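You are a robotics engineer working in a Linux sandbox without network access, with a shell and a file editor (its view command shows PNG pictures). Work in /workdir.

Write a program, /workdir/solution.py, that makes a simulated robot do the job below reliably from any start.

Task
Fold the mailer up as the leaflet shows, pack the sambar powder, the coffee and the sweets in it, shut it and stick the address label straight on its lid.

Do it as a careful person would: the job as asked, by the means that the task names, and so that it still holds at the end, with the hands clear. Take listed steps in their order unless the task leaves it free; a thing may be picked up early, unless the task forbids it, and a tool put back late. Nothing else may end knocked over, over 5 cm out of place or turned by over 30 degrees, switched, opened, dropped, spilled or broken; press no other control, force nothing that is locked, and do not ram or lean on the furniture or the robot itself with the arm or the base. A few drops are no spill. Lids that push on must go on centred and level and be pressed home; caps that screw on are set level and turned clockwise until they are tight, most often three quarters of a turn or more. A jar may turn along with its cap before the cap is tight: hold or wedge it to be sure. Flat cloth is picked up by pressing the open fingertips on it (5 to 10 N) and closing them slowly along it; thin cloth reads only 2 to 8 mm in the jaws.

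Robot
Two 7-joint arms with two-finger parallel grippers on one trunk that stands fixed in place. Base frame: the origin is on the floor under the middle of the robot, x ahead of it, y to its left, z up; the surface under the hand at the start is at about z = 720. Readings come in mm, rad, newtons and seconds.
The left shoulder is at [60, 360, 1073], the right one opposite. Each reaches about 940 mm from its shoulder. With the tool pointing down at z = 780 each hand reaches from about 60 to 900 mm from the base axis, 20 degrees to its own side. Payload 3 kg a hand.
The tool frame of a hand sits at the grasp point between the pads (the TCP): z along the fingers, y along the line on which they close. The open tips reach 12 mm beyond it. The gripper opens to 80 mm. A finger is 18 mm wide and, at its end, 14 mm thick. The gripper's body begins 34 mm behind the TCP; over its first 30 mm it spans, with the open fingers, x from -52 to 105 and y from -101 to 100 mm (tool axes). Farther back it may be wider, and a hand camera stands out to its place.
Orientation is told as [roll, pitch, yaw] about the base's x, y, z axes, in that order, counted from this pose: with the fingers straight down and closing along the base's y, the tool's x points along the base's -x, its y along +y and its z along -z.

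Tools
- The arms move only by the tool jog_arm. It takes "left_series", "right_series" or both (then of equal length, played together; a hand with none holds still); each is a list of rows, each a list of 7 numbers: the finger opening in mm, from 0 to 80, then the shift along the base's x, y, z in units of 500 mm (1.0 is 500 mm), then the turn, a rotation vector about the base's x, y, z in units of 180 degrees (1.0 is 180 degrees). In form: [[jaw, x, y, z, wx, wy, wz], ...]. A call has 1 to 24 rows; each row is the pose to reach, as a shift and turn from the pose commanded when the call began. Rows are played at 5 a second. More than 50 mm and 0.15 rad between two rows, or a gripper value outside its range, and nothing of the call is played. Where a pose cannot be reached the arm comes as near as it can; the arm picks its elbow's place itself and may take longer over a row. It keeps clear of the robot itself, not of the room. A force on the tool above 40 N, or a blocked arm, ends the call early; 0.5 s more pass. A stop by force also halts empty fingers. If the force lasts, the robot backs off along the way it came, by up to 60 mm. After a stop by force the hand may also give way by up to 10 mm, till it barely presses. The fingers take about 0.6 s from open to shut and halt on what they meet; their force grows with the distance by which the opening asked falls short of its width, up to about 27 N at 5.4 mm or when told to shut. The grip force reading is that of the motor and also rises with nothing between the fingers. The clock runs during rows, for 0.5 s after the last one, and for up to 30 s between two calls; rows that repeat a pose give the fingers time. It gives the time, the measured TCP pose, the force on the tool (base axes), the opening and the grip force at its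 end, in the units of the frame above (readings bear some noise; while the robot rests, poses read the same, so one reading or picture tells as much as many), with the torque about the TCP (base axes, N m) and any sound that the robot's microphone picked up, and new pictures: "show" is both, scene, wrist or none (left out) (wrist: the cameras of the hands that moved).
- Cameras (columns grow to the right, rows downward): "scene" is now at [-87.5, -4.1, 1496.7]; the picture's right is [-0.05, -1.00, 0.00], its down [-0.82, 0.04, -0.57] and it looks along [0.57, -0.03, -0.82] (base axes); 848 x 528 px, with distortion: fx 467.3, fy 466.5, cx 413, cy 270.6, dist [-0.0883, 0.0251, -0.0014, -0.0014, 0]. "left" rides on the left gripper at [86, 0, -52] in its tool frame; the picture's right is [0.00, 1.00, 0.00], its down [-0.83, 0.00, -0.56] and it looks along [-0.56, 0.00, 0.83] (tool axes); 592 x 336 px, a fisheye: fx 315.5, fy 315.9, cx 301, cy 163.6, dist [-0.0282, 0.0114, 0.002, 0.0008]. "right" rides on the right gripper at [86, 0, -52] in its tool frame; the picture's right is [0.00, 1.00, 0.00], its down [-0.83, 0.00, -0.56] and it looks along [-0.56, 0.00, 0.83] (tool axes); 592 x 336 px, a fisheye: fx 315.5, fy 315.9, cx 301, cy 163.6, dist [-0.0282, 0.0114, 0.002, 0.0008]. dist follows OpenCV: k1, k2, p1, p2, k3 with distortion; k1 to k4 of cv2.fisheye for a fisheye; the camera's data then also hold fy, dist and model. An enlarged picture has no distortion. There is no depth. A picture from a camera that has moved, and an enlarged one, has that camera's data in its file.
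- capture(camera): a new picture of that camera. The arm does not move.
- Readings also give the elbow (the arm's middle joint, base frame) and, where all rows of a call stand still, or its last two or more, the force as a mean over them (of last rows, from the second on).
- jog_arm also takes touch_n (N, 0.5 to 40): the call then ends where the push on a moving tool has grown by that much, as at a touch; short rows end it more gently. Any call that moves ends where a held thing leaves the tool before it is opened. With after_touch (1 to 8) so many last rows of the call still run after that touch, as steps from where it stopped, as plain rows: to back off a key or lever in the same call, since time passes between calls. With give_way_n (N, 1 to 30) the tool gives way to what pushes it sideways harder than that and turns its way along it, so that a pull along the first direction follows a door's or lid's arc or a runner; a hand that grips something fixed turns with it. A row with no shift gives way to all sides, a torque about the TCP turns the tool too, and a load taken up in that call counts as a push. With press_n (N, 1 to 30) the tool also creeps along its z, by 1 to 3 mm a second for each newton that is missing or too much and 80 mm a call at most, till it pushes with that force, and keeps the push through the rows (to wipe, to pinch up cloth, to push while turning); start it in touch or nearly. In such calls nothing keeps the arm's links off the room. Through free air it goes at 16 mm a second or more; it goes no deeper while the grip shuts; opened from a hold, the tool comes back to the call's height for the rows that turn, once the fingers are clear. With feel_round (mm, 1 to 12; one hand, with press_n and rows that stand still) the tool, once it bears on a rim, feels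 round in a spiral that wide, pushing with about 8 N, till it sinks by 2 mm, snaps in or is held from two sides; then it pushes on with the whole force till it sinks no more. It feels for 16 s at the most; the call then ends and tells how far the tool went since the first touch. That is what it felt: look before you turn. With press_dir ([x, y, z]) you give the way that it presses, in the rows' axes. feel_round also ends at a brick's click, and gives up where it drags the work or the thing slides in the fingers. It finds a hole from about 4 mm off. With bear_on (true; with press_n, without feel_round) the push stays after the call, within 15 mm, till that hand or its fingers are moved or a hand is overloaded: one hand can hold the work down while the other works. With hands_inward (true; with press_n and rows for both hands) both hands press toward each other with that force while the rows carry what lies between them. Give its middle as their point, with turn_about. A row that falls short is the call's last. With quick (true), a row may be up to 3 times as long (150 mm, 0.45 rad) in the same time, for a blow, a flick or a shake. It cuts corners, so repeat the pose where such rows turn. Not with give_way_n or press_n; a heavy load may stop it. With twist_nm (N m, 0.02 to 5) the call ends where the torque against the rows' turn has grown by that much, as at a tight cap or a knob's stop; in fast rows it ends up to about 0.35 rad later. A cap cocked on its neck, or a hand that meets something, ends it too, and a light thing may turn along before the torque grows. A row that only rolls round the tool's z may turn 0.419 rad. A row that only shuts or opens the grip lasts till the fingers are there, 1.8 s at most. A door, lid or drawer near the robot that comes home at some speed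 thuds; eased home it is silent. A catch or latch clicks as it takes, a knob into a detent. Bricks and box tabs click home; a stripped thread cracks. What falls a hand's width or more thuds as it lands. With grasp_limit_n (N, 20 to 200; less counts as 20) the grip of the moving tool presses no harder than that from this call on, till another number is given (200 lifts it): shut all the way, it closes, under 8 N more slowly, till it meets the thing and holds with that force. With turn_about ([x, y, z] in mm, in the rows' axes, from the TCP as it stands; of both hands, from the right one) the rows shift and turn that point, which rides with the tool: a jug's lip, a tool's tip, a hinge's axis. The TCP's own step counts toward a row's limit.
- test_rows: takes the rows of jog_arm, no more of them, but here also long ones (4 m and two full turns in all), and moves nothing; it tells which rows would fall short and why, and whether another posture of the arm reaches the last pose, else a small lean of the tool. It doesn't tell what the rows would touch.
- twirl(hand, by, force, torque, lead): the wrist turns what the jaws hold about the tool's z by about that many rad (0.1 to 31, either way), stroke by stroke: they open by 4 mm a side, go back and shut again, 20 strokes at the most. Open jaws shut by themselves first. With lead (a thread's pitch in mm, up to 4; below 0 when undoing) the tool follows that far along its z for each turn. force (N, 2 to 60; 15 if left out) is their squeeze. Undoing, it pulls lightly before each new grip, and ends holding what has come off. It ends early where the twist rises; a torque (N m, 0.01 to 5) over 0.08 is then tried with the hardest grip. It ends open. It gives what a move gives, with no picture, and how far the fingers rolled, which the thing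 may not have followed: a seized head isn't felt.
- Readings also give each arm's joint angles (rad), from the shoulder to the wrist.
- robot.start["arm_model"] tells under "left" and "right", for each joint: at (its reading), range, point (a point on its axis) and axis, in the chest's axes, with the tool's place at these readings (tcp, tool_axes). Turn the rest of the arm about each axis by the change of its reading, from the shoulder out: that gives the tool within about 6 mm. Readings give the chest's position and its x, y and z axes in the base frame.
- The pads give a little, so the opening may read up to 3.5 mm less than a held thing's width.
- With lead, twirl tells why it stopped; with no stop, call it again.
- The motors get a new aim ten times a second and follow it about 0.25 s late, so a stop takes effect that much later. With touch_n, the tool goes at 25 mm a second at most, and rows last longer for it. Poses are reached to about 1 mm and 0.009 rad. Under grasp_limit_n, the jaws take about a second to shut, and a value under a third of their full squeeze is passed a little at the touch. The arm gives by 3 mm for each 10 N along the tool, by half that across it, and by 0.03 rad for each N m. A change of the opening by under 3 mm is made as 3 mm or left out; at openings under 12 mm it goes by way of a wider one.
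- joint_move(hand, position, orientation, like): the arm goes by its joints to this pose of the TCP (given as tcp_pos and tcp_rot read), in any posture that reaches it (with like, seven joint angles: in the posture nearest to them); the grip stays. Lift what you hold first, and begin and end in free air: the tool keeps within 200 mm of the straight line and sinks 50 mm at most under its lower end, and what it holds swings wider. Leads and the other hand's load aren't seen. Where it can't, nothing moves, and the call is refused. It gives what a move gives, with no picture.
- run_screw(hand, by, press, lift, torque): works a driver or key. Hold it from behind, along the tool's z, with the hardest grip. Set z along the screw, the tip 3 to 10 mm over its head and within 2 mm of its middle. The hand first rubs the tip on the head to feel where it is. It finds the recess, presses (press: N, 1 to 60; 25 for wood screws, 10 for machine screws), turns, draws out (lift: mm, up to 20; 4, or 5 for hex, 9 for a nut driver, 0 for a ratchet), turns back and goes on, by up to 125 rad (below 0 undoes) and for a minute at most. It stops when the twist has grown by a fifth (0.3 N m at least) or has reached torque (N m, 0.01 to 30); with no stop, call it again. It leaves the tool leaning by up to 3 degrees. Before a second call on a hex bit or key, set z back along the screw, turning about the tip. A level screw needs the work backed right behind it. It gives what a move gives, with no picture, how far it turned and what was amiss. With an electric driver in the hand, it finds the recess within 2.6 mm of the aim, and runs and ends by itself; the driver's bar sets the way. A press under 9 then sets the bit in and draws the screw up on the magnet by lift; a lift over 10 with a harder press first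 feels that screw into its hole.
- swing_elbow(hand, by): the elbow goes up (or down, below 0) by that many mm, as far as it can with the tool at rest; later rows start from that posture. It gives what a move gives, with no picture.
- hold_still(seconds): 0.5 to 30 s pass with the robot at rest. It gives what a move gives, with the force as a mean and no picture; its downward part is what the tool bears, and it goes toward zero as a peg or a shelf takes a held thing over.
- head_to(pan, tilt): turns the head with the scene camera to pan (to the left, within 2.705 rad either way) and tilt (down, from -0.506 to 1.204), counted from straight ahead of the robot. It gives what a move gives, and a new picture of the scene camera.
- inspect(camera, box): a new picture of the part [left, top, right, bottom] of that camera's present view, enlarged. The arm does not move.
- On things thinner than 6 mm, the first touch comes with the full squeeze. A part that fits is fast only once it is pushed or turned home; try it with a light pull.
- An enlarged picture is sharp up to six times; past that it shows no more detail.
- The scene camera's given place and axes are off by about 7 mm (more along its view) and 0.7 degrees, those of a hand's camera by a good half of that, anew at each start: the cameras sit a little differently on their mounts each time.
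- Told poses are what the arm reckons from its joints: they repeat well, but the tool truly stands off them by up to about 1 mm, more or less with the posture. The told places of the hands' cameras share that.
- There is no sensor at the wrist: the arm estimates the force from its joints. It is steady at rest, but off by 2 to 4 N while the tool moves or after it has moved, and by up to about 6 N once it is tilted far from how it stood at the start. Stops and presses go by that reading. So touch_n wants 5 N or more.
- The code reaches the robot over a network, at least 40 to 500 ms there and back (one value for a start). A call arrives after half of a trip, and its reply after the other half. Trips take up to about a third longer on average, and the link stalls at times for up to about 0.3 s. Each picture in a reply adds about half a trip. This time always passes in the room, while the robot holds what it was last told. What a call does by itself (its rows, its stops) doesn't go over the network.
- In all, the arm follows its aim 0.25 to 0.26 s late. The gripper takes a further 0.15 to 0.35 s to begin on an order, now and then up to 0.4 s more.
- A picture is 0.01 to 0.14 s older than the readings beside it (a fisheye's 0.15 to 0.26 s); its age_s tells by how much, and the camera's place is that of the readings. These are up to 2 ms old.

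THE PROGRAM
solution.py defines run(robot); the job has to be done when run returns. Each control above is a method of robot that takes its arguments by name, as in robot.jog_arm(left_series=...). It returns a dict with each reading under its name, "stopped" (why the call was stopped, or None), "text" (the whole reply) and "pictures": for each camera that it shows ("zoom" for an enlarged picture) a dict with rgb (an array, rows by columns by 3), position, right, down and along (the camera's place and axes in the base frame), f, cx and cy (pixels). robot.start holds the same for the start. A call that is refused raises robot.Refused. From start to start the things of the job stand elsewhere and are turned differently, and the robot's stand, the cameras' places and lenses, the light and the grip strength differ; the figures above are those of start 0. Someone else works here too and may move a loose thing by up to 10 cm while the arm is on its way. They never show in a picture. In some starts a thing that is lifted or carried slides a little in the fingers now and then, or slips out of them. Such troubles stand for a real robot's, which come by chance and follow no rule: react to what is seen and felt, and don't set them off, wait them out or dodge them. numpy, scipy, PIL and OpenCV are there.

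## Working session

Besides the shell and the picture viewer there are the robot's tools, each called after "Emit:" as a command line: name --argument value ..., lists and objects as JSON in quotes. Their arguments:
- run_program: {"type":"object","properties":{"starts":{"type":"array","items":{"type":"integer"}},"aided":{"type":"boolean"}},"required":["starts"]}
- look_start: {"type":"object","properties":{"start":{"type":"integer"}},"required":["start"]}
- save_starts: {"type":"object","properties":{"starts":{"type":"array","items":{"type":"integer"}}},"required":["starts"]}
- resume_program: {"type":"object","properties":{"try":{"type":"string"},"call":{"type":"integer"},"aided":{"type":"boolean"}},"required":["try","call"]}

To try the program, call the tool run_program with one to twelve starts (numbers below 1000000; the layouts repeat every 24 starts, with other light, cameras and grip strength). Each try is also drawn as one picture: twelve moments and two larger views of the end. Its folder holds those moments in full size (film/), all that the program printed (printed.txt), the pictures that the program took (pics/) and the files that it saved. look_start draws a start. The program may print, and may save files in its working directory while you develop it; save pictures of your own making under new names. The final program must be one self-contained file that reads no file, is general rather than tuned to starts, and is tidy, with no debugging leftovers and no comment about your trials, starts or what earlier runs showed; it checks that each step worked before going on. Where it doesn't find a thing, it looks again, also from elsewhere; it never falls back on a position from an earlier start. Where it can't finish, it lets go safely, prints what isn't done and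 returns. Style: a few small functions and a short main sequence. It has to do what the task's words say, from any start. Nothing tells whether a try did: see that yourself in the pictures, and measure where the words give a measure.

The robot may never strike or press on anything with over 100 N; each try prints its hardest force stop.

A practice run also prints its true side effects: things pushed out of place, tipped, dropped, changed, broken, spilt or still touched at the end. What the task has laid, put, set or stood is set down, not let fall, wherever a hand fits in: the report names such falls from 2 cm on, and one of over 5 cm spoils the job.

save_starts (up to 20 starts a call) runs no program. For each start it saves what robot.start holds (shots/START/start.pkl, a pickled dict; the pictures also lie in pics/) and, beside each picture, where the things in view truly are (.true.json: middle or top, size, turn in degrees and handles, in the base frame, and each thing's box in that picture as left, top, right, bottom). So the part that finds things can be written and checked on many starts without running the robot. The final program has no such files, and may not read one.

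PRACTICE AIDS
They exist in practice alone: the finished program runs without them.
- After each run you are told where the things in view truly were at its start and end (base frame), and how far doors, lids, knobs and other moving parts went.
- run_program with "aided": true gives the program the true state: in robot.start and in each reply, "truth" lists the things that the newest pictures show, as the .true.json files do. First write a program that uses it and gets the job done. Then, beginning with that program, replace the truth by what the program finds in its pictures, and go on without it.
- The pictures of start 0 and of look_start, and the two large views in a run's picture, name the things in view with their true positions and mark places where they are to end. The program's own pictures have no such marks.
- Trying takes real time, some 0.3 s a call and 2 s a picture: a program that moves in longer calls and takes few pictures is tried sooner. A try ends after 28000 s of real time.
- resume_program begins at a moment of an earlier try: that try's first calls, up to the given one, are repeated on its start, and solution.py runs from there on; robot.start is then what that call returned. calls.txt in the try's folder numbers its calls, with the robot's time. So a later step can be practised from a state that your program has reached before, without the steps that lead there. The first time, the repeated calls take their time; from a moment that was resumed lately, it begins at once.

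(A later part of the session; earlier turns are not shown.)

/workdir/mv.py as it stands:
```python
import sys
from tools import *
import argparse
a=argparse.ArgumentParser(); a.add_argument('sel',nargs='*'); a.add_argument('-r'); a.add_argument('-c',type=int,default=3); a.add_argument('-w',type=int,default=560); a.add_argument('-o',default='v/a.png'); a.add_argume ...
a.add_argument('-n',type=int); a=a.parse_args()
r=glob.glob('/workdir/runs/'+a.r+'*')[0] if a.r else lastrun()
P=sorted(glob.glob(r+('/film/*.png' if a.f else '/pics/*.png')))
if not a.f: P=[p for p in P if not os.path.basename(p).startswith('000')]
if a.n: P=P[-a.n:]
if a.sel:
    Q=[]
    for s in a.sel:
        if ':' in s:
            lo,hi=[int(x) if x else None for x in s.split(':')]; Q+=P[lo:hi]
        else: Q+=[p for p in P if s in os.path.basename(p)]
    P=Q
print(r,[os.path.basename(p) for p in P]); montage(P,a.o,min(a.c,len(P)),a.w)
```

View /workdir/start0/pics/000_scene.png

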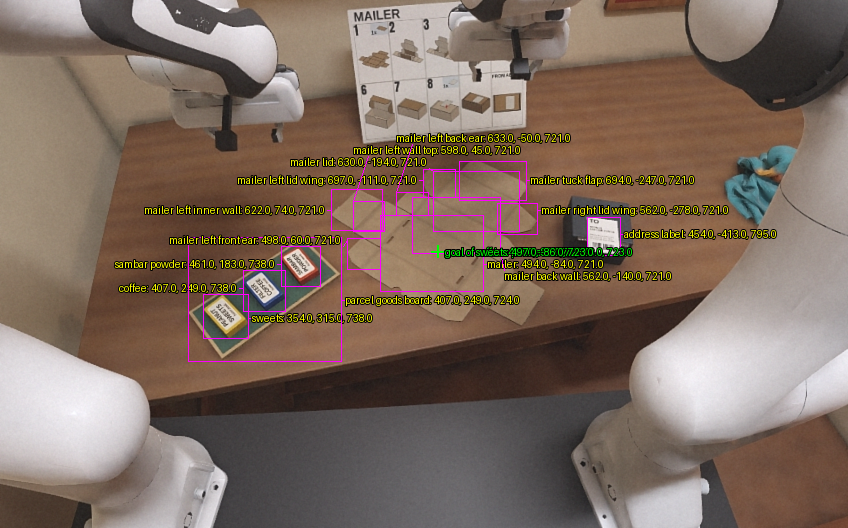

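```bash
cd /workdir && grep -n "^def " old/s5/*.py; sed -n '/^def fold_front/,/^def behind_back/p;/^def fold_back/,/^def push_back_ear/p' old/s5/p3_steps.py; for r in 057 058 059 060 061 063 067; do echo "#### $r"; d=$(ls -d runs/$r*); ls $d | tr '\n' ' '; [ -f $d/solution.py ] && sed -n '/^def main/,$p' $d/solution.py; done
```

```text
old/s5/p3_steps.py:5:def hover(F, u=230, v=-30, z=170):
old/s5/p3_steps.py:9:def pressing(F, u, v, R, jaw, depth):
old/s5/p3_steps.py:15:def lift_off(arms, hand, by=110):
old/s5/p3_steps.py:19:def carried(way, start, goal):
old/s5/p3_steps.py:27:def drag(arms, M, goal):
old/s5/p3_steps.py:34:def hold_front(arms, M, hand, u=55, lean=15):
old/s5/p3_steps.py:43:def let_go(arms, M, hand):
old/s5/p3_steps.py:50:def tipping(F, way, angles):
old/s5/p3_steps.py:59:def pry_front(arms, M):
old/s5/p3_steps.py:74:def crease_front(arms, M):
old/s5/p3_steps.py:88:def fold_front(arms, eyes, M):
old/s5/p3_steps.py:97:def behind_back(angle, reach, u):
old/s5/p3_steps.py:103:def raise_back(arms, eyes, M):
old/s5/p3_steps.py:133:def crease_back(arms, eyes, M):
old/s5/p3_steps.py:147:def fold_back_ear(arms, eyes, M, hand):
old/s5/p3_steps.py:163:def fold_front_ear(arms, eyes, M, hand):
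old/s5/p3_steps.py:174:def square_back(arms, eyes, M, hand):
old/s5/p3_steps.py:187:def raise_side(arms, eyes, M, hand):
old/s5/p3_steps.py:208:def roll_side(arms, eyes, M, hand):
old/s5/p4_pack.py:5:def pick(arms, C):
old/s5/p4_pack.py:13:def put(arms, eyes, M, u):
old/s5/p4_pack.py:23:def fold_wing(arms, eyes, M, hand):
old/s5/p4_pack.py:39:def on_lid(shut, along, deep):
old/s5/p4_pack.py:45:def on_tuck(shut, fold, reach, outside=0.0):
old/s5/p4_pack.py:50:def crease_tuck(arms, eyes, M):
old/s5/p4_pack.py:62:def shut_lid(arms, eyes, M):
old/s5/p5_label.py:5:def label_grip(F, u, v, z, jaw=0, step=SLOW, slope=45):
old/s5/p5_label.py:10:def peel_label(arms, eyes, A):
old/s5/p5_label.py:21:def dab(A, u, v):
old/s5/p5_label.py:27:def stick_label(arms, eyes, A):
def fold_front(arms, eyes, M):
    R = rot(Z, -26.5) @ attitude(0, 0, 35)
    arms.move('left', pressing(M.of('left'), -15, 30, R, 60, 7))
    pry_front(arms, M)
    M = eyes.mailer(M, 'pried')
    crease_front(arms, M)
    arms.move('left', lift_off(arms, 'left') + [hover(M.of('left'))])


def behind_back(angle, reach, u):
def fold_back_ear(arms, eyes, M, hand):
    F = M.of(hand)

    def at(angle, reach, z, turn, out, behind, jaw, step=BRISK):
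        c, s = arc(angle)
        return F.way((90 + reach * c + 1.5 * s, 57 - reach * s + 1.5 * c, z), rot(Z, -turn) @ attitude(90, out, behind),
                     jaw, step, (-9, -jaw / 2, TIP))

    keys = [(-20, 38, 35, -12, 36, -3, 80), (0, 36, 35, -8, 37, 0, 78), (25, 36, 38, 25, 37, 7, 60), (50, 37, 40, 43, 34, 15, 58),
            (65, 36, 41, 58, 31, 15, 55), (90, 30, 41, 78, 26, 15, 50), (100, 29, 41, 82, 24, 14, 48),
            (120, 31, 41, 86, 24, 12, 46), (140, 35, 41, 88, 24, 12, 44), (158, 42, 41, 88, 24, 12, 44)]
    arms.move(hand, [at(-10, 120, 130, -12, 30, -3, 80, FAST), at(-16, 62, 58, -12, 36, -3, 80, 25)] + [at(*key) for key in between(keys, 10)])
    arms.wait(4)
    arms.move(hand, [at(a, r, 41, 88, 20, 12, 44) for a, r in ((140, 38), (120, 35), (95, 32), (70, 35))] + [at(70, 55, 100, 90, 10, 12, 44, 25)])


def fold_front_ear(arms, eyes, M, hand):
def fold_front_ear(arms, eyes, M, hand):
    F = M.of(hand)
    F = M.of(hand)


    def at(u, v, z=30, step=BRISK):
    def at(u, v, z=30, step=BRISK):
        return F.way((u, v, z), attitude(0, 12), 0, step)
        return F.way((u, v, z), attitude(0, 12), 0, step)


    arms.move(hand, [at(138, -94, 100, FAST), at(138, -94), at(138, -48), at(126, -18), at(98, -14), at(68, -24, step=8)])
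    arms.move(hand, [at(138, -94, 100, FAST), at(138, -94), at(138, -48), at(126, -18), at(98, -14), at(68, -24, step=8)])
    arms.wait(4)
    arms.wait(4)
    arms.move(hand, [at(98, -18), at(122, -20), at(126, -20, 105, 25), hover(F)])
    arms.move(hand, [at(98, -18), at(122, -20), at(126, -20, 105, 25), hover(F)])




def square_back(arms, eyes, M, hand):
def square_back(arms, eyes, M, hand):
    """Pushes the back wall upright, so that its ear lies low enough for the wall to roll over it."""
    """Pushes the back wall upright, so that its ear lies low enough for the wall to roll over it."""
    F = M.of(hand)
    F = M.of(hand)


    def at(angle, reach, step=20):
    def at(angle, reach, step=20):
        return F.way(behind_back(angle, reach, 45), attitude(0, 0, 15), 0, step, (9, 0, TIP))
        return F.way(behind_back(angle, reach, 45), attitude(0, 0, 15), 0, step, (9, 0, TIP))


    arms.move(hand, [F.way((230, 20, 280), UPRIGHT), at(66, 285, FAST), at(66, 208), at(97, 208, 10)])
    arms.move(hand, [F.way((230, 20, 280), UPRIGHT), at(66, 285, FAST), at(66, 208), at(97, 208, 10)])
    eyes.peek(M, 'squared', cams=['left'])
    eyes.peek(M, 'squared', cams=['left'])
    arms.wait(3)
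    arms.wait(3)
    arms.move(hand, [at(78, 208, 8), at(78, 275), F.way((230, 20, 280), UPRIGHT), hover(F)])
    arms.move(hand, [at(78, 208, 8), at(78, 275), F.way((230, 20, 280), UPRIGHT), hover(F)])




def raise_side(arms, eyes, M, hand):
def raise_side(arms, eyes, M, hand):
    F, holder = M.of(hand), OTHER[hand]
    F, holder = M.of(hand), OTHER[hand]


    def under(angle, reach, lean, jaw, step=20):
    def under(angle, reach, lean, jaw, step=20):
        c, s = arc(angle)
        c, s = arc(angle)
        return F.way((93 + reach * c + 1.5 * s, -14, 1.5 + reach * s - 1.5 * c), attitude(0, lean), jaw, step, (0, -jaw / 2, TIP))
        return F.way((93 + reach * c + 1.5 * s, -14, 1.5 + reach * s - 1.5 * c), attitude(0, lean), jaw, step, (0, -jaw / 2, TIP))


    grip = arms.at[holder]
    grip = arms.at[holder]
    arms.move_both({holder: tipping(M.of(holder), grip, (2, 4, 6, 8)), hand: [under(35, 195, 20, 70, FAST)]})
    arms.move_both({holder: tipping(M.of(holder), grip, (2, 4, 6, 8)), hand: [under(35, 195, 20, 70, FAST)]})
    arms.move(hand, [under(8, 160, 28, 70), under(9.5, 135, 28, 70, 8), under(13, 133, 28, 70, 8)])
    arms.move(hand, [under(8, 160, 28, 70), under(9.5, 135, 28, 70, 8), under(13, 133, 28, 70, 8)])
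    eyes.peek(M, 'hooked', u=120 * F.side)
    eyes.peek(M, 'hooked', u=120 * F.side)
    arms.move_both({holder: tipping(M.of(holder), grip, (6, 4, 2, 1, 0)), hand: [under(20, 130, 25, 70, 4)]})
    arms.move_both({holder: tipping(M.of(holder), grip, (6, 4, 2, 1, 0)), hand: [under(20, 130, 25, 70, 4)]})
    eyes.peek(M, 'lowered', u=120 * F.side)
    eyes.peek(M, 'lowered', u=120 * F.side)
    keys = [(20, 130, 25, 70), (50, 122, 15, 60), (75, 118, 8, 45), (94, 118, 0, 45)]
    keys = [(20, 130, 25, 70), (50, 122, 15, 60), (75, 118, 8, 45), (94, 118, 0, 45)]
    arms.move(hand, [under(*key) for key in between(keys, 7)])
    arms.move(hand, [under(*key) for key in between(keys, 7)])
    eyes.peek(M, 'raised', u=60 * F.side)
    eyes.peek(M, 'raised', u=60 * F.side)
    arms.wait(3)
    arms.wait(3)
    arms.move(hand, [under(a, 122, 8, 60) for a in range(85, 34, -10)] + [under(38, 175, 10, 60), F.way((215, -14, 150), attitude(0, 25))])
    arms.move(hand, [under(a, 122, 8, 60) for a in range(85, 34, -10)] + [under(38, 175, 10, 60), F.way((215, -14, 150), attitude(0, 25))])
    eyes.peek(M, 'rest', u=60 * F.side)
    eyes.peek(M, 'rest', u=60 * F.side)




def roll_side(arms, eyes, M, hand):
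def roll_side(arms, eyes, M, hand):
    F = M.of(hand)
    F = M.of(hand)


    def at(u, z, lean, jaw, step=10):
    def at(u, z, lean, jaw, step=10):
        return F.way((u, -12, z), attitude(0, lean), jaw, step, (0, jaw / 2, TIP))
        return F.way((u, -12, z), attitude(0, lean), jaw, step, (0, jaw / 2, TIP))


    arms.move(hand, [at(215, 92, 25, 0, 20), at(182, 92, 25, 0), at(145, 108, 18, 0), at(110, 112, 8, 20), at(86, 106, 0, 60), at(68, 90, 0, 70)])
    arms.move(hand, [at(215, 92, 25, 0, 20), at(182, 92, 25, 0), at(145, 108, 18, 0), at(110, 112, 8, 20), at(86, 106, 0, 60), at(68, 90, 0, 70)])
    eyes.peek(M, 'over', u=60 * F.side, half=70)
    eyes.peek(M, 'over', u=60 * F.side, half=70)
    arms.move(hand, [at(62, 70, 0, 70, SLOW), at(62, 52, 0, 60, SLOW)]
    arms.move(hand, [at(62, 70, 0, 70, SLOW), at(62, 52, 0, 60, SLOW)]
              + [at(*key) for key in between([(62, 52, 0, 60), (62, 48, 0, 36), (68, 36, 0, 29), (72, 28, 0, 25)], 4)])
              + [at(*key) for key in between([(62, 52, 0, 60), (62, 48, 0, 36), (68, 36, 0, 29), (72, 28, 0, 25)], 4)])
    eyes.peek(M, 'narrow', u=60 * F.side, half=70)
    eyes.peek(M, 'narrow', u=60 * F.side, half=70)
    arms.move(hand, [at(79, 28, 0, 16)] + [at(88.5, 28, 0, 0)] * 4)
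    arms.move(hand, [at(79, 28, 0, 16)] + [at(88.5, 28, 0, 0)] * 4)
    eyes.peek(M, 'shut', u=60 * F.side, half=70)
    eyes.peek(M, 'shut', u=60 * F.side, half=70)
    arms.move(hand, [at(89.5, 21, 0, 0, CREEP)] + [at(89.5 - lean / 6, 21, lean, 0) for lean in (-2, -4, -6, -7)])
    arms.move(hand, [at(89.5, 21, 0, 0, CREEP)] + [at(89.5 - lean / 6, 21, lean, 0) for lean in (-2, -4, -6, -7)])
    eyes.peek(M, 'rolled', u=60 * F.side, half=70)
    eyes.peek(M, 'rolled', u=60 * F.side, half=70)
    arms.move(hand, arms.jaws(hand, 13, 13, 13) + [at(83, 21, 0, 13)])
    arms.move(hand, arms.jaws(hand, 13, 13, 13) + [at(83, 21, 0, 13)])
    arms.move(hand, arms.jaws(hand, 40, 40) + [at(69.5, 34, 0, 40, 4), at(69.5, 110, 0, 40, 25), hover(F)])
    arms.move(hand, arms.jaws(hand, 40, 40) + [at(69.5, 34, 0, 40, 4), at(69.5, 110, 0, 40, 25), hover(F)])
#### 057
calls.txt film film.png log.txt pics printed.txt solution.py states.txt truth.txt def main(arms,eyes,M):
    F=M; hand='right'
    def at(z,lean,jaw,u=90,step=3): return F.way((u,-12,z+9),attitude(0,lean),jaw,step,(0,0,TIP-9))
    def pk(tag): eyes.peek(M,tag,u=60,half=70,cams=['left'])
    for z in (26,24,22,20):
        arms.move(hand,[at(z,0,0,step=1)]); pk(f'z{z}')
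        if arms.force(hand)[2]>26: break
    arms.move(hand,[at(z,-2,0),at(z,-4,0),at(z,-6,0)]); pk('lean')
    arms.move(hand,[at(z,-6,13)]*3+[at(z,0,13)]); pk('13')
    arms.move(hand, arms.jaws(hand, 40, 40) + [at(34,0,40), at(110, 0, 40,step=25), hover(F)]); pk('off')
#### 058
calls.txt film film.png log.txt pics printed.txt solution.py states.txt truth.txt def main(arms,eyes,M):
    let_go(arms,M,'left')
    hold_front(arms,M,'right'); M=eyes.mailer(M,'held')
    goal=Frame(M.pose[0],M.pose[1]-70,-90)
    arms.move('right',[arms.raised('right',3,CREEP)]); arms.move('right',carried(arms.at['right'],M,goal)); arms.move('right',[arms.raised('right',-4,CREEP)])
    M=eyes.mailer(goal,'moved')
    fold_back_ear(arms,eyes,M,'left'); M=eyes.mailer(M,'BE')
    fold_front_ear(arms,eyes,M,'left'); M=eyes.mailer(M,'EARS')
    raise_side(arms,eyes,M,'left'); M=eyes.mailer(M,'RAISED')
    roll_side(arms,eyes,M,'left'); M=eyes.mailer(M,'ROLLED')
    let_go(arms,M,'right'); M=eyes.mailer(M,'BOX')
#### 059
calls.txt film film.png log.txt pics printed.txt solution.py states.txt truth.txt def main(arms,eyes,M):
    arms.reply=arms.robot.swing_elbow(hand='left',by=130); log(arms.reply['left_elbow'],arms.reply['left_joint angles'])
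    arms.robot.capture(camera='scene'); T=arms.robot.truth
    for name,u in (('sambar powder',46),('coffee',-46),('sweets',0)):
        t=T[name]; yaw=(t['yaw']-90-M.pose[2]+90)%180-90+M.pose[2]
        pick(arms,Frame(*t['centre'][:2],yaw)); log(name,arms.gap('left'),arms.force('left'))
        put(arms,eyes,M,u); M=eyes.mailer(M,'put')
        t=T[name]; log(M.local(t['centre']).round(),t['yaw'],t['tilt'])
    arms.move('left',[hover(M.of('left'))],grasp_limit_n=200)
    for hand in SIDE:
        hold_front(arms,M,OTHER[hand],*((55,15) if hand=='right' else (22,5))); fold_wing(arms,eyes,M,hand); let_go(arms,M,OTHER[hand]); M=eyes.mailer(M,'WING')
#### 060
calls.txt film film.png log.txt pics printed.txt solution.py states.txt truth.txt def main(arms,eyes,M):
    arms.reply=arms.robot.swing_elbow(hand='left',by=130); log(arms.reply['left_elbow'],arms.reply['left_joint angles'])
    arms.robot.capture(camera='scene'); T=arms.robot.truth
    arms.move('left',[M.way((-280, -30, 130), UPRIGHT, 72)])
    for name,u in (('coffee',-46),('sweets',0)):
        t=T[name]; yaw=(t['yaw']-90-M.pose[2]+90)%180-90+M.pose[2]
        pick(arms,Frame(*t['centre'][:2],yaw)); log(name,arms.gap('left'),arms.force('left'))
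        put(arms,eyes,M,u); M=eyes.mailer(M,'put')
        t=T[name]; log(M.local(t['centre']).round(),t['yaw'],t['tilt'])
    arms.move('left',[hover(M.of('left'))],grasp_limit_n=200)
    for hand in SIDE:
        hold_front(arms,M,OTHER[hand],*((55,15) if hand=='right' else (22,5))); fold_wing(arms,eyes,M,hand); let_go(arms,M,OTHER[hand]); M=eyes.mailer(M,'WING')
#### 061
calls.txt film film.png log.txt pics printed.txt solution.py states.txt truth.txt def main(arms,eyes,M):
    arms.move('left',[hover(M.of('left'))],grasp_limit_n=200)
    for hand in SIDE:
        hold_front(arms,M,OTHER[hand],22,5); fold_wing(arms,eyes,M,hand); let_go(arms,M,OTHER[hand]); M=eyes.mailer(M,'WING')
#### 063
calls.txt film film.png log.txt pics printed.txt solution.py states.txt truth.txt def main(arms,eyes,M):
    L=M.of('left')
    arms.move('left',[L.way((250,0,130),attitude(-90,60),80)])
    crease_tuck(arms,eyes,M); M=eyes.mailer(M,'TUCK')
    shut_lid(arms,eyes,M); M=eyes.mailer(M,'SHUT')
#### 067
calls.txt film film.png log.txt pics printed.txt solution.py states.txt truth.txt def main(arms,eyes,M):
    r=arms.robot
    r.capture(camera='right'); t=r.truth['address label']
    A=Frame(*t['centre'][:2],t['yaw'])
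    arms.move('left',[M.way((-150,0,150),attitude(-90,-15),80)])
    peel_label(arms,eyes,A)
    stick_label(arms,eyes,Frame(*M.world((20,2,0))[:2],M.pose[2])); eyes.peek(M,'end',half=40,cams=['left'])
```

```bash
cd /workdir && for r in 058 060 061 063 067; do ./lg $r | cut -c1-210 | tail -22; done; cat tools.py
```

```text
== 058_start5
[156] held t=268 |l F(-1 0 -1) g0.0 |r F(2 -1 9) g2.7 q5=-1.8 q6=1.0 | BW=88 FW=90 RBE=90 RFE=90 RIW=90 ROW=90 RWT=89 M(470 -18 722 -97)
[162] moved t=274 |l F(-1 -0 -0) g0.0 |r F(1 -2 10) g2.7 q5=-1.7 q6=0.9 | BW=88 FW=90 RBE=90 RIW=90 ROW=90 RWT=89 M(470 -88 722 -90)
[169] BE t=292 |l F(2 1 -2) g43.9 q5=-1.7 q6=1.1 |r F(1 -0 10) g2.7 q5=-1.7 q6=0.9 | BW=89 FW=90 LBE=90 RBE=90 RIW=90 ROW=90 RWT=89 M(471 -89 722 -90)
[175] EARS t=305 |l F(-1 1 -2) g0.0 |r F(2 -0 9) g2.7 q5=-1.7 q6=0.9 | BW=89 FW=90 LBE=90 LFE=87 RBE=90 RIW=90 ROW=90 RWT=89 M(470 -88 722 -90)
[178] hooked t=310 |l F(1 2 -2) g69.5 q5=-1.6 q6=0.7 |r F(-1 2 -2) g2.7 q5=-1.7 q6=0.8 | FW=90 LBE=90 LFE=87 RBE=90 RIW=90 ROW=90 RWT=89 M(469 -90 744 -90 tilt 8)
[180] lowered t=312 |l F(0 1 -2) g69.7 q5=-1.6 q6=0.8 |r F(3 0 12) g2.7 q5=-1.7 q6=0.9 | FW=90 LBE=90 LFE=87 LIW=7 LOW=18 LWT=8 RBE=90 RIW=90 ROW=90 RWT=89 M(470 -88 722 -90)
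[182] raised t=316 |l F(-0 0 -0) g45.2 |r F(2 -1 13) g2.7 q5=-1.7 q6=0.9 | FW=90 LIW=6 LOW=90 LWT=6 RBE=90 RIW=90 ROW=90 RWT=89 M(470 -88 722 -90)
  [184] || the left forearm leant on something, up to 10 N
[185] rest t=324 |l F(0 2 -2) g0.0 |r F(3 -0 12) g2.7 q5=-1.7 q6=0.9 | BW=89 FW=90 RBE=90 RIW=90 ROW=90 RWT=89 M(470 -87 722 -90)
[188] RAISED t=324 |l F(0 2 -2) g0.0 |r F(3 -0 12) g2.7 q5=-1.7 q6=0.9 | BW=89 FW=90 RBE=90 RIW=90 ROW=90 RWT=89 M(470 -87 722 -90)
[190] over t=330 |l F(-2 1 0) g70.0 |r F(4 0 11) g2.7 q5=-1.7 q6=0.9 | FW=90 LBE=90 LFE=90 LIW=12 LOW=90 LWT=53 RIW=90 ROW=90 RWT=89 M(470 -87 721 -90)
[192] narrow t=335 |l F(1 1 0) g24.7 |r F(2 0 12) g2.7 q5=-1.7 q6=0.9 | FW=90 LBE=89 LFE=90 LIW=62 LOW=89 LWT=98 RBE=90 RIW=90 ROW=90 RWT=89 M(470 -87 721 -90)
[194] shut t=337 |l F(-5 2 5) g9.2 |r F(3 -0 10) g2.7 q5=-1.7 q6=0.9 | FW=90 LBE=90 LFE=90 LIW=108 LOW=90 LWT=72 RBE=90 RIW=90 ROW=90 RWT=89 M(470 -88 721 -90)
  [195] || heard: click, click
[196] rolled t=340 |l F(-9 -1 22) g10.2 |r F(4 0 10) g2.7 q5=-1.7 q6=0.9 | FW=90 LBE=90 LFE=90 LIW=101 LOW=90 LWT=80 RBE=90 RIW=90 ROW=90 RWT=89 M(470 -88 721 -90)
[201] ROLLED t=347 |l F(0 1 -1) g0.0 |r F(3 -0 10) g2.7 q5=-1.7 q6=0.9 | BW=89 FW=90 LFE=90 LIW=90 RBE=90 RIW=90 ROW=90 RWT=89 M(470 -88 722 -90)
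[206] BOX t=353 |l F(0 0 -1) g0.0 |r F(0 -1 -1) g0.0 | LFE=90 LIW=90 LOW=90 LWT=90 RIW=90 ROW=90 RWT=89 M(470 -88 721 -90)
== 060_start5
  [223] || left SHORT: row 1
[193.9, 354.0, 1370.9] [-0.524, 0.234, 1.051, 2.566, -0.438, 0.499, 0.906]
coffee 43.5 [ 0.3  0.2 -2.1]
[232] down t=398 |l F(1 0 -1) g43.5 |r F(3 -2 -1) g0.0 | BW=89 FW=90 LBE=90 LFE=90 LIW=90 LOW=90 LWT=90 RIW=90 M(470 -89 721 -90)
[237] put t=404 |l F(0 1 -1) g72.4 |r F(3 -2 -2) g0.0 | LFE=90 LOW=90 LWT=90 RBE=90 RFE=90 RIW=90 ROW=90 RWT=89 M(470 -89 721 -90)
[-48.   2.  12.] -179.0 0
sweets 43.5 [ 0.8 -0.5 -1.6]
[244] down t=420 |l F(1 1 -2) g43.5 |r F(2 -3 -2) g0.0 | BW=89 FW=90 LFE=90 LIW=90 LOW=90 LWT=90 RBE=90 RFE=90 RIW=90 ROW=90 RWT=89 M(470 -89 721 -90)
[249] put t=426 |l F(1 2 -0) g71.6 |r F(2 -2 -1) g0.0 | LFE=90 LOW=90 LWT=90 RBE=90 RFE=90 RIW=90 ROW=90 RWT=89 M(470 -89 721 -90)
[ 1.  1. 12.] -180.0 0
[255] wing 50 t=443 |l F(-1 1 6) g2.7 |r F(2 1 0) g54.7 q5=-1.9 q6=0.7 | FW=91 LBE=90 LIW=90 LOW=90 LWT=90 RFE=90 RIW=90 RLW=48 ROW=90 RWT=89 M(468 -90 722 -90)
  [256] || right SHORT: row 9 (row 9: the arm would meet the other arm; short by 4.0 mm and 0.0 rad)
TROUBLE a pose is out of reach
[259] end t=446 |l F(-5 3 5) g2.7 |r F(9 -3 2) g46.2 q5=-2.2 q6=1.1 | FW=90 LBE=90 LIW=90 LOW=90 LWT=90 RIW=90 RLW=122 ROW=90 RWT=89 M(470 -88 722 -89 tilt 1)
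== 061_start5
[257] wing in t=444 |l F(-1 2 4) g2.7 |r F(4 1 -1) g36.6 | FW=90 LIW=90 LOW=90 LWT=90 RBE=90 RIW=90 RLW=140 RWT=89 M(470 -88 721 -90)
[260] wing t=446 |l F(-2 1 4) g2.7 |r F(2 0 -2) g16.5 | FW=90 LBE=90 LIW=90 LOW=90 LWT=90 RBE=90 RLW=159 RWT=89 M(469 -88 722 -90)
[268] WING t=468 |l F(0 -0 -2) g0.0 |r F(1 -0 -1) g0.0 | LBE=90 LFE=90 LIW=90 LOW=90 LWT=90 RLW=94 ROW=90 RWT=89 M(469 -89 721 -90)
[274] wing in t=486 |l F(1 3 0) g36.2 |r F(2 -1 8) g2.7 | FW=90 LBE=90 LLW=141 LWT=89 RFE=90 RIW=91 ROW=90 RWT=89 M(468 -89 721 -90)
[277] wing t=489 |l F(2 4 1) g14.3 |r F(3 -2 9) g2.7 | FW=90 LBE=90 LLW=160 LWT=89 RFE=90 RIW=91 ROW=90 RWT=89 M(468 -89 721 -90)
[285] WING t=511 |l F(-0 1 -2) g0.0 |r F(2 -2 0) g0.0 | LLW=94 LOW=90 LWT=89 RBE=90 RFE=90 RIW=91 RLW=93 ROW=90 RWT=89 M(468 -89 721 -90)
== 063_start5
[291] pinched t=523 |l F(2 4 -0) g80.1 |r F(1 1 -0) g2.7 | BW=90 LLW=94 LWT=89 RBE=90 RFE=90 RIW=91 RLW=93 ROW=90 RWT=89 M(468 -89 722 -90)
[294] tuck t=527 |l F(2 4 -0) g80.1 |r F(0 0 2) g2.7 | BW=91 FW=90 LLW=94 RFE=90 RIW=91 RLW=93 ROW=90 RWT=89 lid=13 tuck=63 M(477 -89 721 -90)
[299] TUCK t=537 |l F(2 3 -0) g80.1 |r F(1 0 -2) g24.8 | LLW=94 LOW=90 LWT=89 RFE=90 RIW=91 RLW=93 ROW=90 RWT=89 tuck=32 M(475 -89 721 -90)
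[304] pressed t=550 |l F(2 5 -1) g80.1 |r F(3 -1 6) g80.1 | BW=91 FW=90 LIW=90 LLW=94 LWT=89 RIW=91 RLW=93 RWT=89 lid=14 tuck=113 M(475 -89 721 -90)
[309] cage 24 t=555 |l F(2 5 -1) g80.1 |r F(0 0 2) g60.2 | BW=91 FW=90 LIW=90 LLW=94 LWT=89 RIW=91 RLW=93 RWT=89 lid=15 tuck=118 M(471 -89 721 -90)
[313] cage 44 t=558 |l F(2 5 -1) g80.1 |r F(-0 -0 5) g60.4 | BW=91 FW=90 LIW=90 LLW=94 LWT=89 RIW=91 RLW=93 RWT=89 lid=36 tuck=118 M(471 -89 721 -90)
[317] cage 52 t=561 |l F(2 5 -1) g80.1 |r F(1 -1 6) g60.4 | BW=91 FW=90 LIW=90 LLW=94 LWT=89 RIW=91 RLW=93 RWT=89 lid=46 tuck=118 M(471 -89 721 -90)
[321] cage 64 t=564 |l F(2 5 -1) g80.1 |r F(2 -3 7) g60.4 | BW=91 FW=90 LIW=90 LLW=94 LWT=89 RIW=91 RLW=93 RWT=89 lid=59 tuck=118 M(471 -89 721 -90)
[324] down t=568 |l F(2 5 -2) g80.1 |r F(1 -2 7) g79.2 | BW=91 FW=89 LIW=90 LLW=94 LWT=89 RIW=91 RLW=93 RWT=89 lid=89 tuck=90 M(466 -89 721 -90)
[329] SHUT t=582 |l F(1 5 -1) g80.1 |r F(-0 -2 1) g0.0 | LFE=90 LIW=90 LLW=94 LOW=90 LWT=89 RFE=90 RIW=91 RLW=93 ROW=90 RWT=89 M(466 -89 721 -90)
== 067_start5
[333]  t=583 |l F(1 5 -0) g80.1 |r F(0 -2 1) g0.0 | LFE=90 LIW=90 LLW=94 LOW=90 LWT=89 RFE=90 RIW=91 RLW=93 ROW=90 RWT=89 lid=91 tuck=89 M(466 -89 721 -90)
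[339] lifted t=597 |l F(2 1 -2) g80.1 |r F(2 0 -1) g60.0 | BW=91 FW=89 LIW=90 LLW=94 LOW=90 LWT=89 RIW=91 RLW=93 ROW=90 RWT=89 lid=91 tuck=89
[342] shut t=600 |l F(2 1 -2) g80.1 |r F(1 0 -0) g0.3 | BW=91 FW=89 LIW=90 LLW=94 LOW=90 LWT=89 RIW=91 ROW=90 RWT=89 lid=91
[345] peeled t=607 |l F(2 1 -2) g80.1 |r F(-0 1 -4) g0.3 | BW=91 FW=89 LLW=94 LOW=90 LWT=89 RIW=91 ROW=90 RWT=89 lid=91
[348] over t=612 |l F(-0 1 -2) g80.1 |r F(2 1 -1) g0.3 q5=0.6 q6=-0.1 | BW=91 FW=89 LFE=90 LIW=90 LLW=94 LOW=90 LWT=89 RFE=90 RIW=91 RLW=93 ROW=90 RWT=89 lid=91 tuck=89 M(466 -89 721 -90)
[352] laid t=616 |l F(-0 1 -2) g80.1 |r F(2 0 0) g0.3 | BW=91 FW=90 LFE=90 LIW=90 LLW=94 LOW=90 LWT=89 RFE=90 RIW=91 RLW=93 ROW=90 RWT=89 lid=91 tuck=89 M(466 -89 721 -90)
[356] held t=621 |l F(-0 -2 9) g0.0 |r F(2 1 -2) g0.3 | BW=91 FW=90 LBE=90 LFE=90 LIW=90 LLW=94 LOW=90 LWT=89 RFE=90 RIW=91 RLW=93 ROW=90 RWT=89 lid=92 tuck=88 M(466 -89 721 -90)
[360] free t=625 |l F(0 -1 6) g0.0 |r F(1 0 -2) g60.4 | BW=91 FW=90 LBE=90 LIW=90 LLW=94 LOW=90 LWT=89 RFE=90 RIW=91 RLW=93 ROW=90 RWT=89 lid=92 tuck=88 M(466 -89 721 -90)
[367] end t=646 |l F(0 1 -2) g0.0 |r F(1 -0 -3) g50.3 | FW=90 LBE=90 LFE=90 LIW=90 LLW=94 LOW=90 LWT=89 RFE=90 RIW=91 RLW=93 ROW=90 RWT=89 lid=92 tuck=88 M(466 -89 721 -90)
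import numpy as np, json, cv2, glob, os
from PIL import Image
def load(path):
    d=json.load(open(path.replace('.png','.json')))
    d={k:(np.array(v,float) if isinstance(v,list) else v) for k,v in d.items()}
    d['rgb']=np.array(Image.open(path).convert('RGB'))
    return d
def project(pic,P):
    P=np.asarray(P,float)-pic['position']
    x,y,z=P@pic['right'],P@pic['down'],P@pic['along']
    z=np.maximum(z,1e-6)
    x,y=x/z,y/z
    m=pic.get('model')
    if m=='fisheye':
        r=np.hypot(x,y)+1e-12; t=np.arctan(r); k=pic['dist']
        s=t*(1+k[0]*t**2+k[1]*t**4+k[2]*t**6+k[3]*t**8)/r
        x,y=x*s,y*s
    elif m is not None and 'dist' in pic:
        k1,k2,p1,p2,k3=pic['dist']; r2=x*x+y*y; s=1+k1*r2+k2*r2**2+k3*r2**3
        x,y=x*s+2*p1*x*y+p2*(r2+2*x*x), y*s+p1*(r2+2*y*y)+2*p2*x*y
    return np.stack([pic['f']*x+pic['cx'],pic.get('fy',pic['f'])*y+pic['cy']],-1)
def ortho(pic,o,yaw,ur,vr,z,s=2):
    u=np.arange(ur[0],ur[1],1/s); v=np.arange(vr[1],vr[0],-1/s)
    U,V=np.meshgrid(u,v); c,sn=np.cos(yaw),np.sin(yaw)
    P=np.stack([o[0]+c*U-sn*V,o[1]+sn*U+c*V,np.full_like(U,z)],-1)
    q=project(pic,P).astype(np.float32)
    return cv2.remap(pic['rgb'],q[...,0],q[...,1],cv2.INTER_CUBIC)
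def grid(img,ur,vr,s,step=20):
    img=img.copy(); ov=img.copy()
    for u in range(int(np.ceil(ur[0]/step))*step,int(ur[1]),step):
        x=int((u-ur[0])*s); cv2.line(ov,(x,0),(x,img.shape[0]),(0,255,255),1); cv2.putText(img,str(u),(x+1,10),0,0.35,(255,255,0),1); cv2.putText(ov,str(u),(x+1,10),0,0.35,(255,255,0),1)
    for v in range(int(np.ceil(vr[0]/step))*step,int(vr[1]),step):
        y=int((vr[1]-v)*s); cv2.line(ov,(0,y),(img.shape[1],y),(0,255,255),1); cv2.putText(img,str(v),(0,y-1),0,0.35,(255,255,0),1); cv2.putText(ov,str(v),(0,y-1),0,0.35,(255,255,0),1)
    return cv2.addWeighted(img,0.75,ov,0.25,0)
def lastrun():
    return sorted(glob.glob('/workdir/runs/*'),key=os.path.getmtime)[-1]
def montage(paths,out,cols=2,w=None):
    ims=[Image.open(p).convert('RGB') for p in paths]
    from PIL import ImageDraw
    if w: ims=[i.resize((w,int(i.height*w/i.width)),Image.LANCZOS) for i in ims]
    W=max(i.width for i in ims);H=max(i.height for i in ims)
    rows=(len(ims)+cols-1)//cols
    m=Image.new('RGB',(W*cols,H*rows))
    for k,i in enumerate(ims):
        ImageDraw.Draw(i).text((3,3),os.path.basename(paths[k])[:-4],fill=(255,255,0))
        m.paste(i,((k%cols)*W,(k//cols)*H))
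    m.save(out)
```

```bash
cd /workdir && sed -n '/^def raise_back/,/^def crease_back/p' old/s5/p3_steps.py; for r in 050 051 052 053 054; do echo "#### $r"; d=$(ls -d runs/$r* | head -1); sed -n '/^def main/,$p' $d/solution.py | head -12; cut -c1-170 $d/log.txt | tail -8; done; cat runs/067*/printed.txt | tail -20
```

```text
def raise_back(arms, eyes, M):
    """Tips the blank to get a finger under the tuck flap, and swings lid and back wall up by it."""
    L, F = M.of('left'), M.of('right')

    def fork(angle, reach, u, follow, swing, lean, step=FAST):
        return F.way(behind_back(angle, reach, u), rot(X, follow) @ rot(Z, swing) @ attitude(0, lean), 80, step, (0, -40, TIP))

    hold_front(arms, M, 'left', 30, 5)
    grip = arms.at['left']
    arms.move_both({'left': tipping(L, grip, range(3, 16, 3)), 'right': [fork(40, 230, 190, 0, 0, 30)]})
    eyes.peek(M, 'tipped', v=100)
    arms.move('right', [fork(20, 210, 165, 0, 0, 55), fork(9, 202, 140, 0, 0, 55, 20), fork(9, 202, 54, 0, 0, 55, BRISK)])
    arms.move('left', tipping(L, grip, (12, 9, 6, 4, 2, 1)))
    arms.move('left', arms.jaws('left', 45, 45))
    arms.move('left', [arms.raised('left', 70, 25)] + pressing(L, 40, -20, attitude(0, 15, 8), 40, 7))
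    eyes.peek(M, 'handed over', v=100)
    keys = [(9, 202, 54, 0, 0, 55), (15, 204, 54, 8, 8, 64), (40, 210, 53, 36, 32, 78), (65, 211, 50, 62, 50, 88), (75, 211, 50, 70, 52, 90)]
    arms.move('right', [fork(*key) for key in between(keys, 7)])
    eyes.peek(M, '75', v=100, cams=['left'])
    arms.move('right', [fork(*key) for key in between([keys[-1], (38, 211, 50, 36, 36, 80)], 8)])
    arms.move('left', lift_off(arms, 'left') + pressing(L, 196, 0, attitude(90, 15), 70, 9))
    eyes.peek(M, 'moved', v=100)
    keys = [(38, 211, 50, 36, 36, 80), (65, 211, 45, 62, 58, 88), (85, 211, 40, 80, 72, 90), (120, 208, 35, 80, 75, 90)]
    for a, b in zip(keys, keys[1:]):
        arms.move('right', [fork(*key) for key in between([a, b], 7)])
        eyes.peek(M, f'{b[0]}', v=100, cams=['left'])
    arms.wait(3)
    arms.move('right', [fork(a, 210, 35, 80, 75, 90) for a in range(112, 50, -8)] + [fork(56, 265, 35, 70, 75, 90, 25)])


def crease_back(arms, eyes, M):
#### 050
def main(arms,eyes,M):
    for h in SIDE: arms.unwind(h,hover(M.of(h),300,0,260))
    raise_back(arms,eyes,M); M=eyes.mailer(M,'raised')
    crease_back(arms,eyes,M); M=eyes.mailer(M,'BACK')
    fold_ears(arms,eyes,M,'right',78); M=eyes.mailer(M,'EARS')
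[56] 85 t=112 |l F(-2 -2 21) g70.4 |r F(-0 1 -0) g80.1 | LOW=2 lid=8 tuck=2 M(471 -20 725 -96 tilt 2)
[59] 120 t=114 |l F(-1 -2 21) g70.4 |r F(1 1 -0) g80.1 | FW=78 lid=8 tuck=2 M(471 -20 722 -96)
[64] raised t=122 |l F(-1 -2 22) g70.4 |r F(1 -1 -1) g79.9 |  M(471 -20 722 -96)
[68] over t=131 |l F(-2 -2 21) g70.4 |r F(-0 6 10) g0.0 | BW=142 FW=78 LBE=-10 RBE=-10 M(471 -20 721 -96)
[74] BACK t=150 |l F(-2 -3 22) g70.4 |r F(2 -2 -0) g0.0 | BW=85 FW=78 LBE=-8 M(470 -20 722 -97)
[77] back ear t=160 |l F(-1 -2 22) g70.4 |r F(2 -0 1) g45.1 q5=-2.2 q6=1.2 | BW=82 FW=78 LBE=-8 RBE=136 M(470 -20 721 -97)
[81] front ear t=173 |l F(-9 3 22) g70.4 |r F(3 1 1) g0.0 q5=-1.7 q6=1.0 | FW=75 LBE=-8 RBE=78 RFE=148 M(478 -14 722 -95)
[86] EARS t=181 |l F(-8 3 22) g70.4 |r F(2 -0 -0) g0.0 | BW=81 LBE=-8 M(477 -15 722 -95)
#### 051
def main(arms,eyes,M):
    trace(arms,eyes,M,3,60,0,70,['left'])
    fold_back_ear(arms,eyes,M,'right')
    fold_front_ear(arms,eyes,M,'right',78); M=eyes.mailer(M,'EARS')
[142] r[112 -31  35] t=199 |l F(-1 -1 22) g70.4 |r F(3 -0 0) g0.0 q5=-1.8 q6=1.0 | FW=91 LBE=-8 RBE=78 RFE=77 M(471 -20 722 -96)
[145] r[ 92 -19  35] t=201 |l F(-9 2 20) g70.4 |r F(4 3 -0) g0.0 q5=-1.7 q6=1.0 | FW=90 LBE=-8 RBE=78 RFE=119 M(479 -14 722 -95)
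[148] r[ 72 -27  35] t=202 |l F(-7 3 21) g70.4 |r F(2 1 -0) g0.0 q5=-1.8 q6=1.0 | BW=79 FW=74 LBE=-8 RBE=78 RFE=147 M(478 -15 722 -95)
[152] r[101 -20  35] t=209 |l F(-7 2 21) g70.4 |r F(-0 -0 -1) g0.0 q5=-1.7 q6=1.0 | FW=74 LBE=-8 RBE=78 RFE=91 M(477 -15 722 -95)
[155] r[121 -35  35] t=211 |l F(-7 3 20) g70.4 |r F(0 0 -2) g0.0 q5=-1.8 q6=1.0 | FW=74 LBE=-8 RBE=78 RFE=85 M(477 -15 722 -95)
[158] r[127 -32 107] t=213 |l F(-7 3 20) g70.4 |r F(0 1 -1) g0.0 | LBE=-8 RBE=78 RFE=85 M(477 -15 722 -95)
[161] r[230 -30 170] t=214 |l F(-6 2 21) g70.4 |r F(1 0 0) g0.0 | BW=79 FW=74 LBE=-8 M(477 -16 722 -95)
[164] EARS t=214 |l F(-6 2 21) g70.4 |r F(1 0 0) g0.0 | BW=79 LBE=-8 M(477 -16 722 -95)
#### 052
def main(arms,eyes,M):
    fold_back_ear(arms,eyes,M,'right'); M=eyes.mailer(M,'BE')
    fold_front_ear(arms,eyes,M,'right'); M=eyes.mailer(M,'EARS')
    arms.move('left',lift_off(arms,'left'))
    hold_front(arms,M,'left'); M=eyes.mailer(M,'held')
    raise_side(arms,eyes,M,'right'); M=eyes.mailer(M,'RAISED')
    roll_side(arms,eyes,M,'right'); M=eyes.mailer(M,'ROLLED')
[104] rest t=209 |l F(0 1 8) g2.7 |r F(0 -1 -2) g0.0 | BW=76 FW=90 LBE=-8 RFE=88 M(475 -19 721 -96)
[107] RAISED t=209 |l F(0 1 8) g2.7 |r F(0 -1 -2) g0.0 | BW=76 FW=90 LBE=-8 RFE=88 M(475 -19 722 -96)
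[109] over t=215 |l F(-2 1 8) g2.7 |r F(4 1 2) g70.0 | BW=76 FW=90 LBE=-8 RBE=94 RFE=90 RIW=14 ROW=90 RWT=54 M(475 -18 722 -96)
  [110] STOP stopped in row 22 (right hand): the held thing left the tool; the commanded pose is now the measured one
[111] narrow t=221 |l F(2 2 0) g2.7 |r F(-4 -1 2) g17.9 | BW=76 FW=90 LBE=-8 RBE=89 RFE=90 RIW=113 ROW=90 RWT=53 M(474 -19 722 -96)
[114] palm t=225 |l F(3 2 -1) g2.7 |r F(-3 -1 21) g18.0 | BW=77 FW=90 LBE=-8 RBE=89 RFE=90 RIW=115 ROW=90 RWT=53 M(474 -19 721 -96)
[117] shut t=227 |l F(1 1 3) g2.7 |r F(-2 -2 20) g14.3 | BW=78 FW=90 RBE=90 RFE=90 RIW=120 ROW=90 RWT=54 M(474 -19 722 -96)
[121] ROLLED t=232 |l F(-1 2 0) g2.7 |r F(-0 1 -2) g0.0 | BW=78 FW=90 LBE=-8 RFE=88 RWT=34 M(475 -18 722 -96)
#### 053
def main(arms,eyes,M):
    square_back(arms,eyes,M,'right'); M=eyes.mailer(M,'SQ')
    arms.move('right',[M.way((215, -14, 150), attitude(0, 25))])
    roll_side(arms,eyes,M,'right'); M=eyes.mailer(M,'ROLLED')
[112] squared t=217 |l F(1 -0 8) g2.7 |r F(0 1 1) g0.0 | BW=91 FW=90 LBE=-8 RFE=88 lid=6 tuck=4 M(474 -19 722 -96 tilt 1)
[117] SQ t=226 |l F(0 1 8) g2.7 |r F(-0 -0 1) g0.0 | BW=85 FW=90 LBE=-8 RFE=88 M(475 -19 722 -96)
[120] over t=233 |l F(1 2 7) g2.7 |r F(5 2 0) g70.0 | BW=79 FW=90 RBE=90 RFE=90 RIW=14 ROW=90 RWT=53 M(475 -18 722 -96)
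[122] narrow t=238 |l F(-0 1 7) g2.7 |r F(0 1 2) g15.1 | BW=80 FW=90 LBE=-8 RBE=90 RFE=90 RIW=100 ROW=90 RWT=72 M(475 -18 721 -96)
[125] palm t=241 |l F(0 2 7) g2.7 |r F(2 -1 14) g15.1 | BW=81 FW=90 LBE=-8 RBE=90 RFE=90 RIW=102 ROW=90 RWT=71 M(475 -18 721 -96)
[128] shut t=243 |l F(-0 1 7) g2.7 |r F(2 1 15) g11.2 | BW=81 FW=90 LBE=-8 RBE=90 RFE=90 RIW=109 ROW=90 RWT=69 M(475 -18 721 -96)
[132] ROLLED t=248 |l F(-1 1 9) g2.7 |r F(1 -1 1) g0.0 | BW=81 FW=90 LBE=-8 RFE=88 RWT=40 M(474 -18 722 -96)
#### 054
def main(arms,eyes,M):
    fold_back_ear(arms,eyes,M,'right'); arms.move('right',[hover(M)]); M=eyes.mailer(M,'BE')
    arms.move('left',lift_off(arms,'left'))
    hold_front(arms,M,'left'); M=eyes.mailer(M,'held')
    fold_front_ear(arms,eyes,M,'right'); M=eyes.mailer(M,'EARS')
    square_back(arms,eyes,M,'right'); M=eyes.mailer(M,'SQ')
    raise_side(arms,eyes,M,'right'); M=eyes.mailer(M,'RAISED')
    roll_side(arms,eyes,M,'right'); M=eyes.mailer(M,'ROLLED')
[110] raised t=216 |l F(2 1 8) g2.7 |r F(1 -1 2) g45.1 | BW=83 FW=90 LBE=-8 RBE=90 RFE=90 RIW=5 ROW=90 RWT=6 M(471 -19 722 -97)
[113] rest t=224 |l F(0 1 7) g2.7 |r F(-0 2 -0) g0.0 | BW=83 FW=90 LBE=-8 RFE=88 M(471 -19 722 -97)
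[116] RAISED t=224 |l F(0 1 7) g2.7 |r F(-0 2 -0) g0.0 | BW=83 FW=90 LBE=-8 RFE=88 M(471 -19 722 -97)
[118] over t=230 |l F(-2 0 9) g2.7 |r F(4 -1 1) g69.4 | BW=82 FW=90 LBE=-8 RBE=90 RFE=90 RIW=13 ROW=90 RWT=55 M(471 -19 722 -97)
[120] narrow t=236 |l F(-1 1 8) g2.7 |r F(-1 1 6) g17.7 q5=-1.6 q6=1.2 | BW=84 FW=90 LBE=-8 RBE=90 RFE=90 RIW=82 ROW=90 RWT=84 M(471 -19 721 -97)
[123] palm t=238 |l F(-1 2 7) g2.7 |r F(4 -2 35) g17.5 q5=-1.6 q6=1.2 | BW=84 FW=90 LBE=-8 RBE=90 RFE=90 RIW=85 ROW=90 RWT=81 M(471 -19 721 -97)
[126] shut t=240 |l F(-1 2 7) g2.7 |r F(4 -3 34) g15.5 q5=-1.6 q6=1.2 | BW=84 FW=90 LBE=-8 RBE=90 RFE=90 RIW=92 ROW=90 RWT=77 M(471 -19 721 -97)
[130] ROLLED t=247 |l F(-1 2 9) g2.7 |r F(1 1 1) g0.0 | BW=84 FW=90 LBE=-8 RFE=88 RWT=48 M(471 -19 722 -97)
```

```bash
cd /workdir && cat q7.py; cat q6.py | head -50; python3 mv.py -r 067 -w 400 -c 4 -n 12 | tail -1
```

```text
from vis import *
ims=[]
class E: pass
for run in sorted(glob.glob('runs/069*')):
    C,x=state(run); T=alltruth(run); V=[view(C,p) for p in sorted(glob.glob(run+'/pics/*.png'))[4:]]; v=V[0]; o=run[-2:]
    for name,p,z,F,sw in [(n,p,27,HOME.moved(-350,0),90) for n,p in CARTONS.items()]+[('address label',ON_FEEDER,75,HOME.moved(300,-30),80)]:
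        G,sc=find_patch(v,p,F,z,np.array((350,230)),sw); d=G.pose-tframe(T,name).pose
        o+=f' {sc:.2f}/{np.hypot(*d[:2]):.0f}'
    e=E(); e.M=Frame(*x['M']); r=e.room=room_on_table(V,e.M); np.save(run+'/room.npy',r); t=time.time()
    im=cv2.resize(v.from_above(v.picture['rgb'],*MAP[:3],2.5),(602,322)); R=cv2.resize(r,(602,322)); im[R<0]=im[R<0]*.6+(0,0,100)
    for a,b,col in((BODY+LID+FLAP['left']+FLAP['right'],WORK['back'],(255,255,0)),(BODY+FLAP['left']+FLAP['right'],WORK['left'],(0,255,0)),(BODY+FLAP['right'],WORK['right'],(255,0,255))):
        e.M=best_place(e,a,b); o+=f' | {e.M.pose.round()} {crowding(r,e.M.pose[None],a+b,10)[0]:.0f}'
        for u0,u1,v0,v1 in a+b: cv2.polylines(im,[np.int32((MAP[0].local(e.M.world([(u0,v0,0),(u1,v0,0),(u1,v1,0),(u0,v1,0)]))[:,:2]+MAP[2])/2.5)],True,col)
    print(o,f'{time.time()-t:.1f}s'); ims.append(im[::-1])
show(ims,3,602,322)
from vis import *
import pickle
ims=[]
for n,tr in((0,(494,-84,-129)),(2,(481,63,-83)),(3,(375,193,-89.6)),(9,(430,29,-124))):
    C=cams(); P=sorted(glob.glob(f'runs/068_start{n}/pics/*.png')); P=P[3:]+P[:2]; V=[view(C,p) for p in P]
    M,f,r,E=fit_mailer(V[1:-2],Frame(*tr),{},cameras=list(C.values()),reaches=(25,14,8,4,3))
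    pickle.dump({k:(c.error,c.wood) for k,c in C.items()},open(f'v/cal{n}.pkl','wb'))
    T={x['name']:x for l in open(f'runs/068_start{n}/truth.txt') for x in json.loads(l)['truth']}
    row=[]
    for v in(V[0],V[-2]):
      o=''
      for name in('sambar powder','coffee','sweets'):
        if name not in T: row.append(np.zeros((141,201,3),np.uint8)); continue
        F=tframe(T,name); row.append(v.from_above(v.picture['rgb'],F,27,(50,35),.5)[::-1])
        c=v.from_above(v.colours,F,27,(50,35),1)
        o+=f' | {np.median(c[22:48,20:80],axis=(0,1))} {np.median(c[20:50,[14,86]],axis=(0,1))}'
      print(n,o,'green',np.median(c[20:50,[0,100]],axis=(0,1)))
    for v in(V[0],V[-1]): row.append(np.rot90(v.from_above(v.picture['rgb'],tframe(T,'address label'),75,(35,50),.5)[::-1]))
    ims.append(np.hstack(row))
Image.fromarray(np.vstack(ims)).save('v/a.png')
/workdir/runs/067_start5 ['409_left.png', '412_zoom.png', '413_left.png', '414_right.png', '416_zoom.png', '417_left.png', '418_right.png', '420_zoom.png', '421_left.png', '422_right.png', '428_zoom.png', '429_left.png']
```

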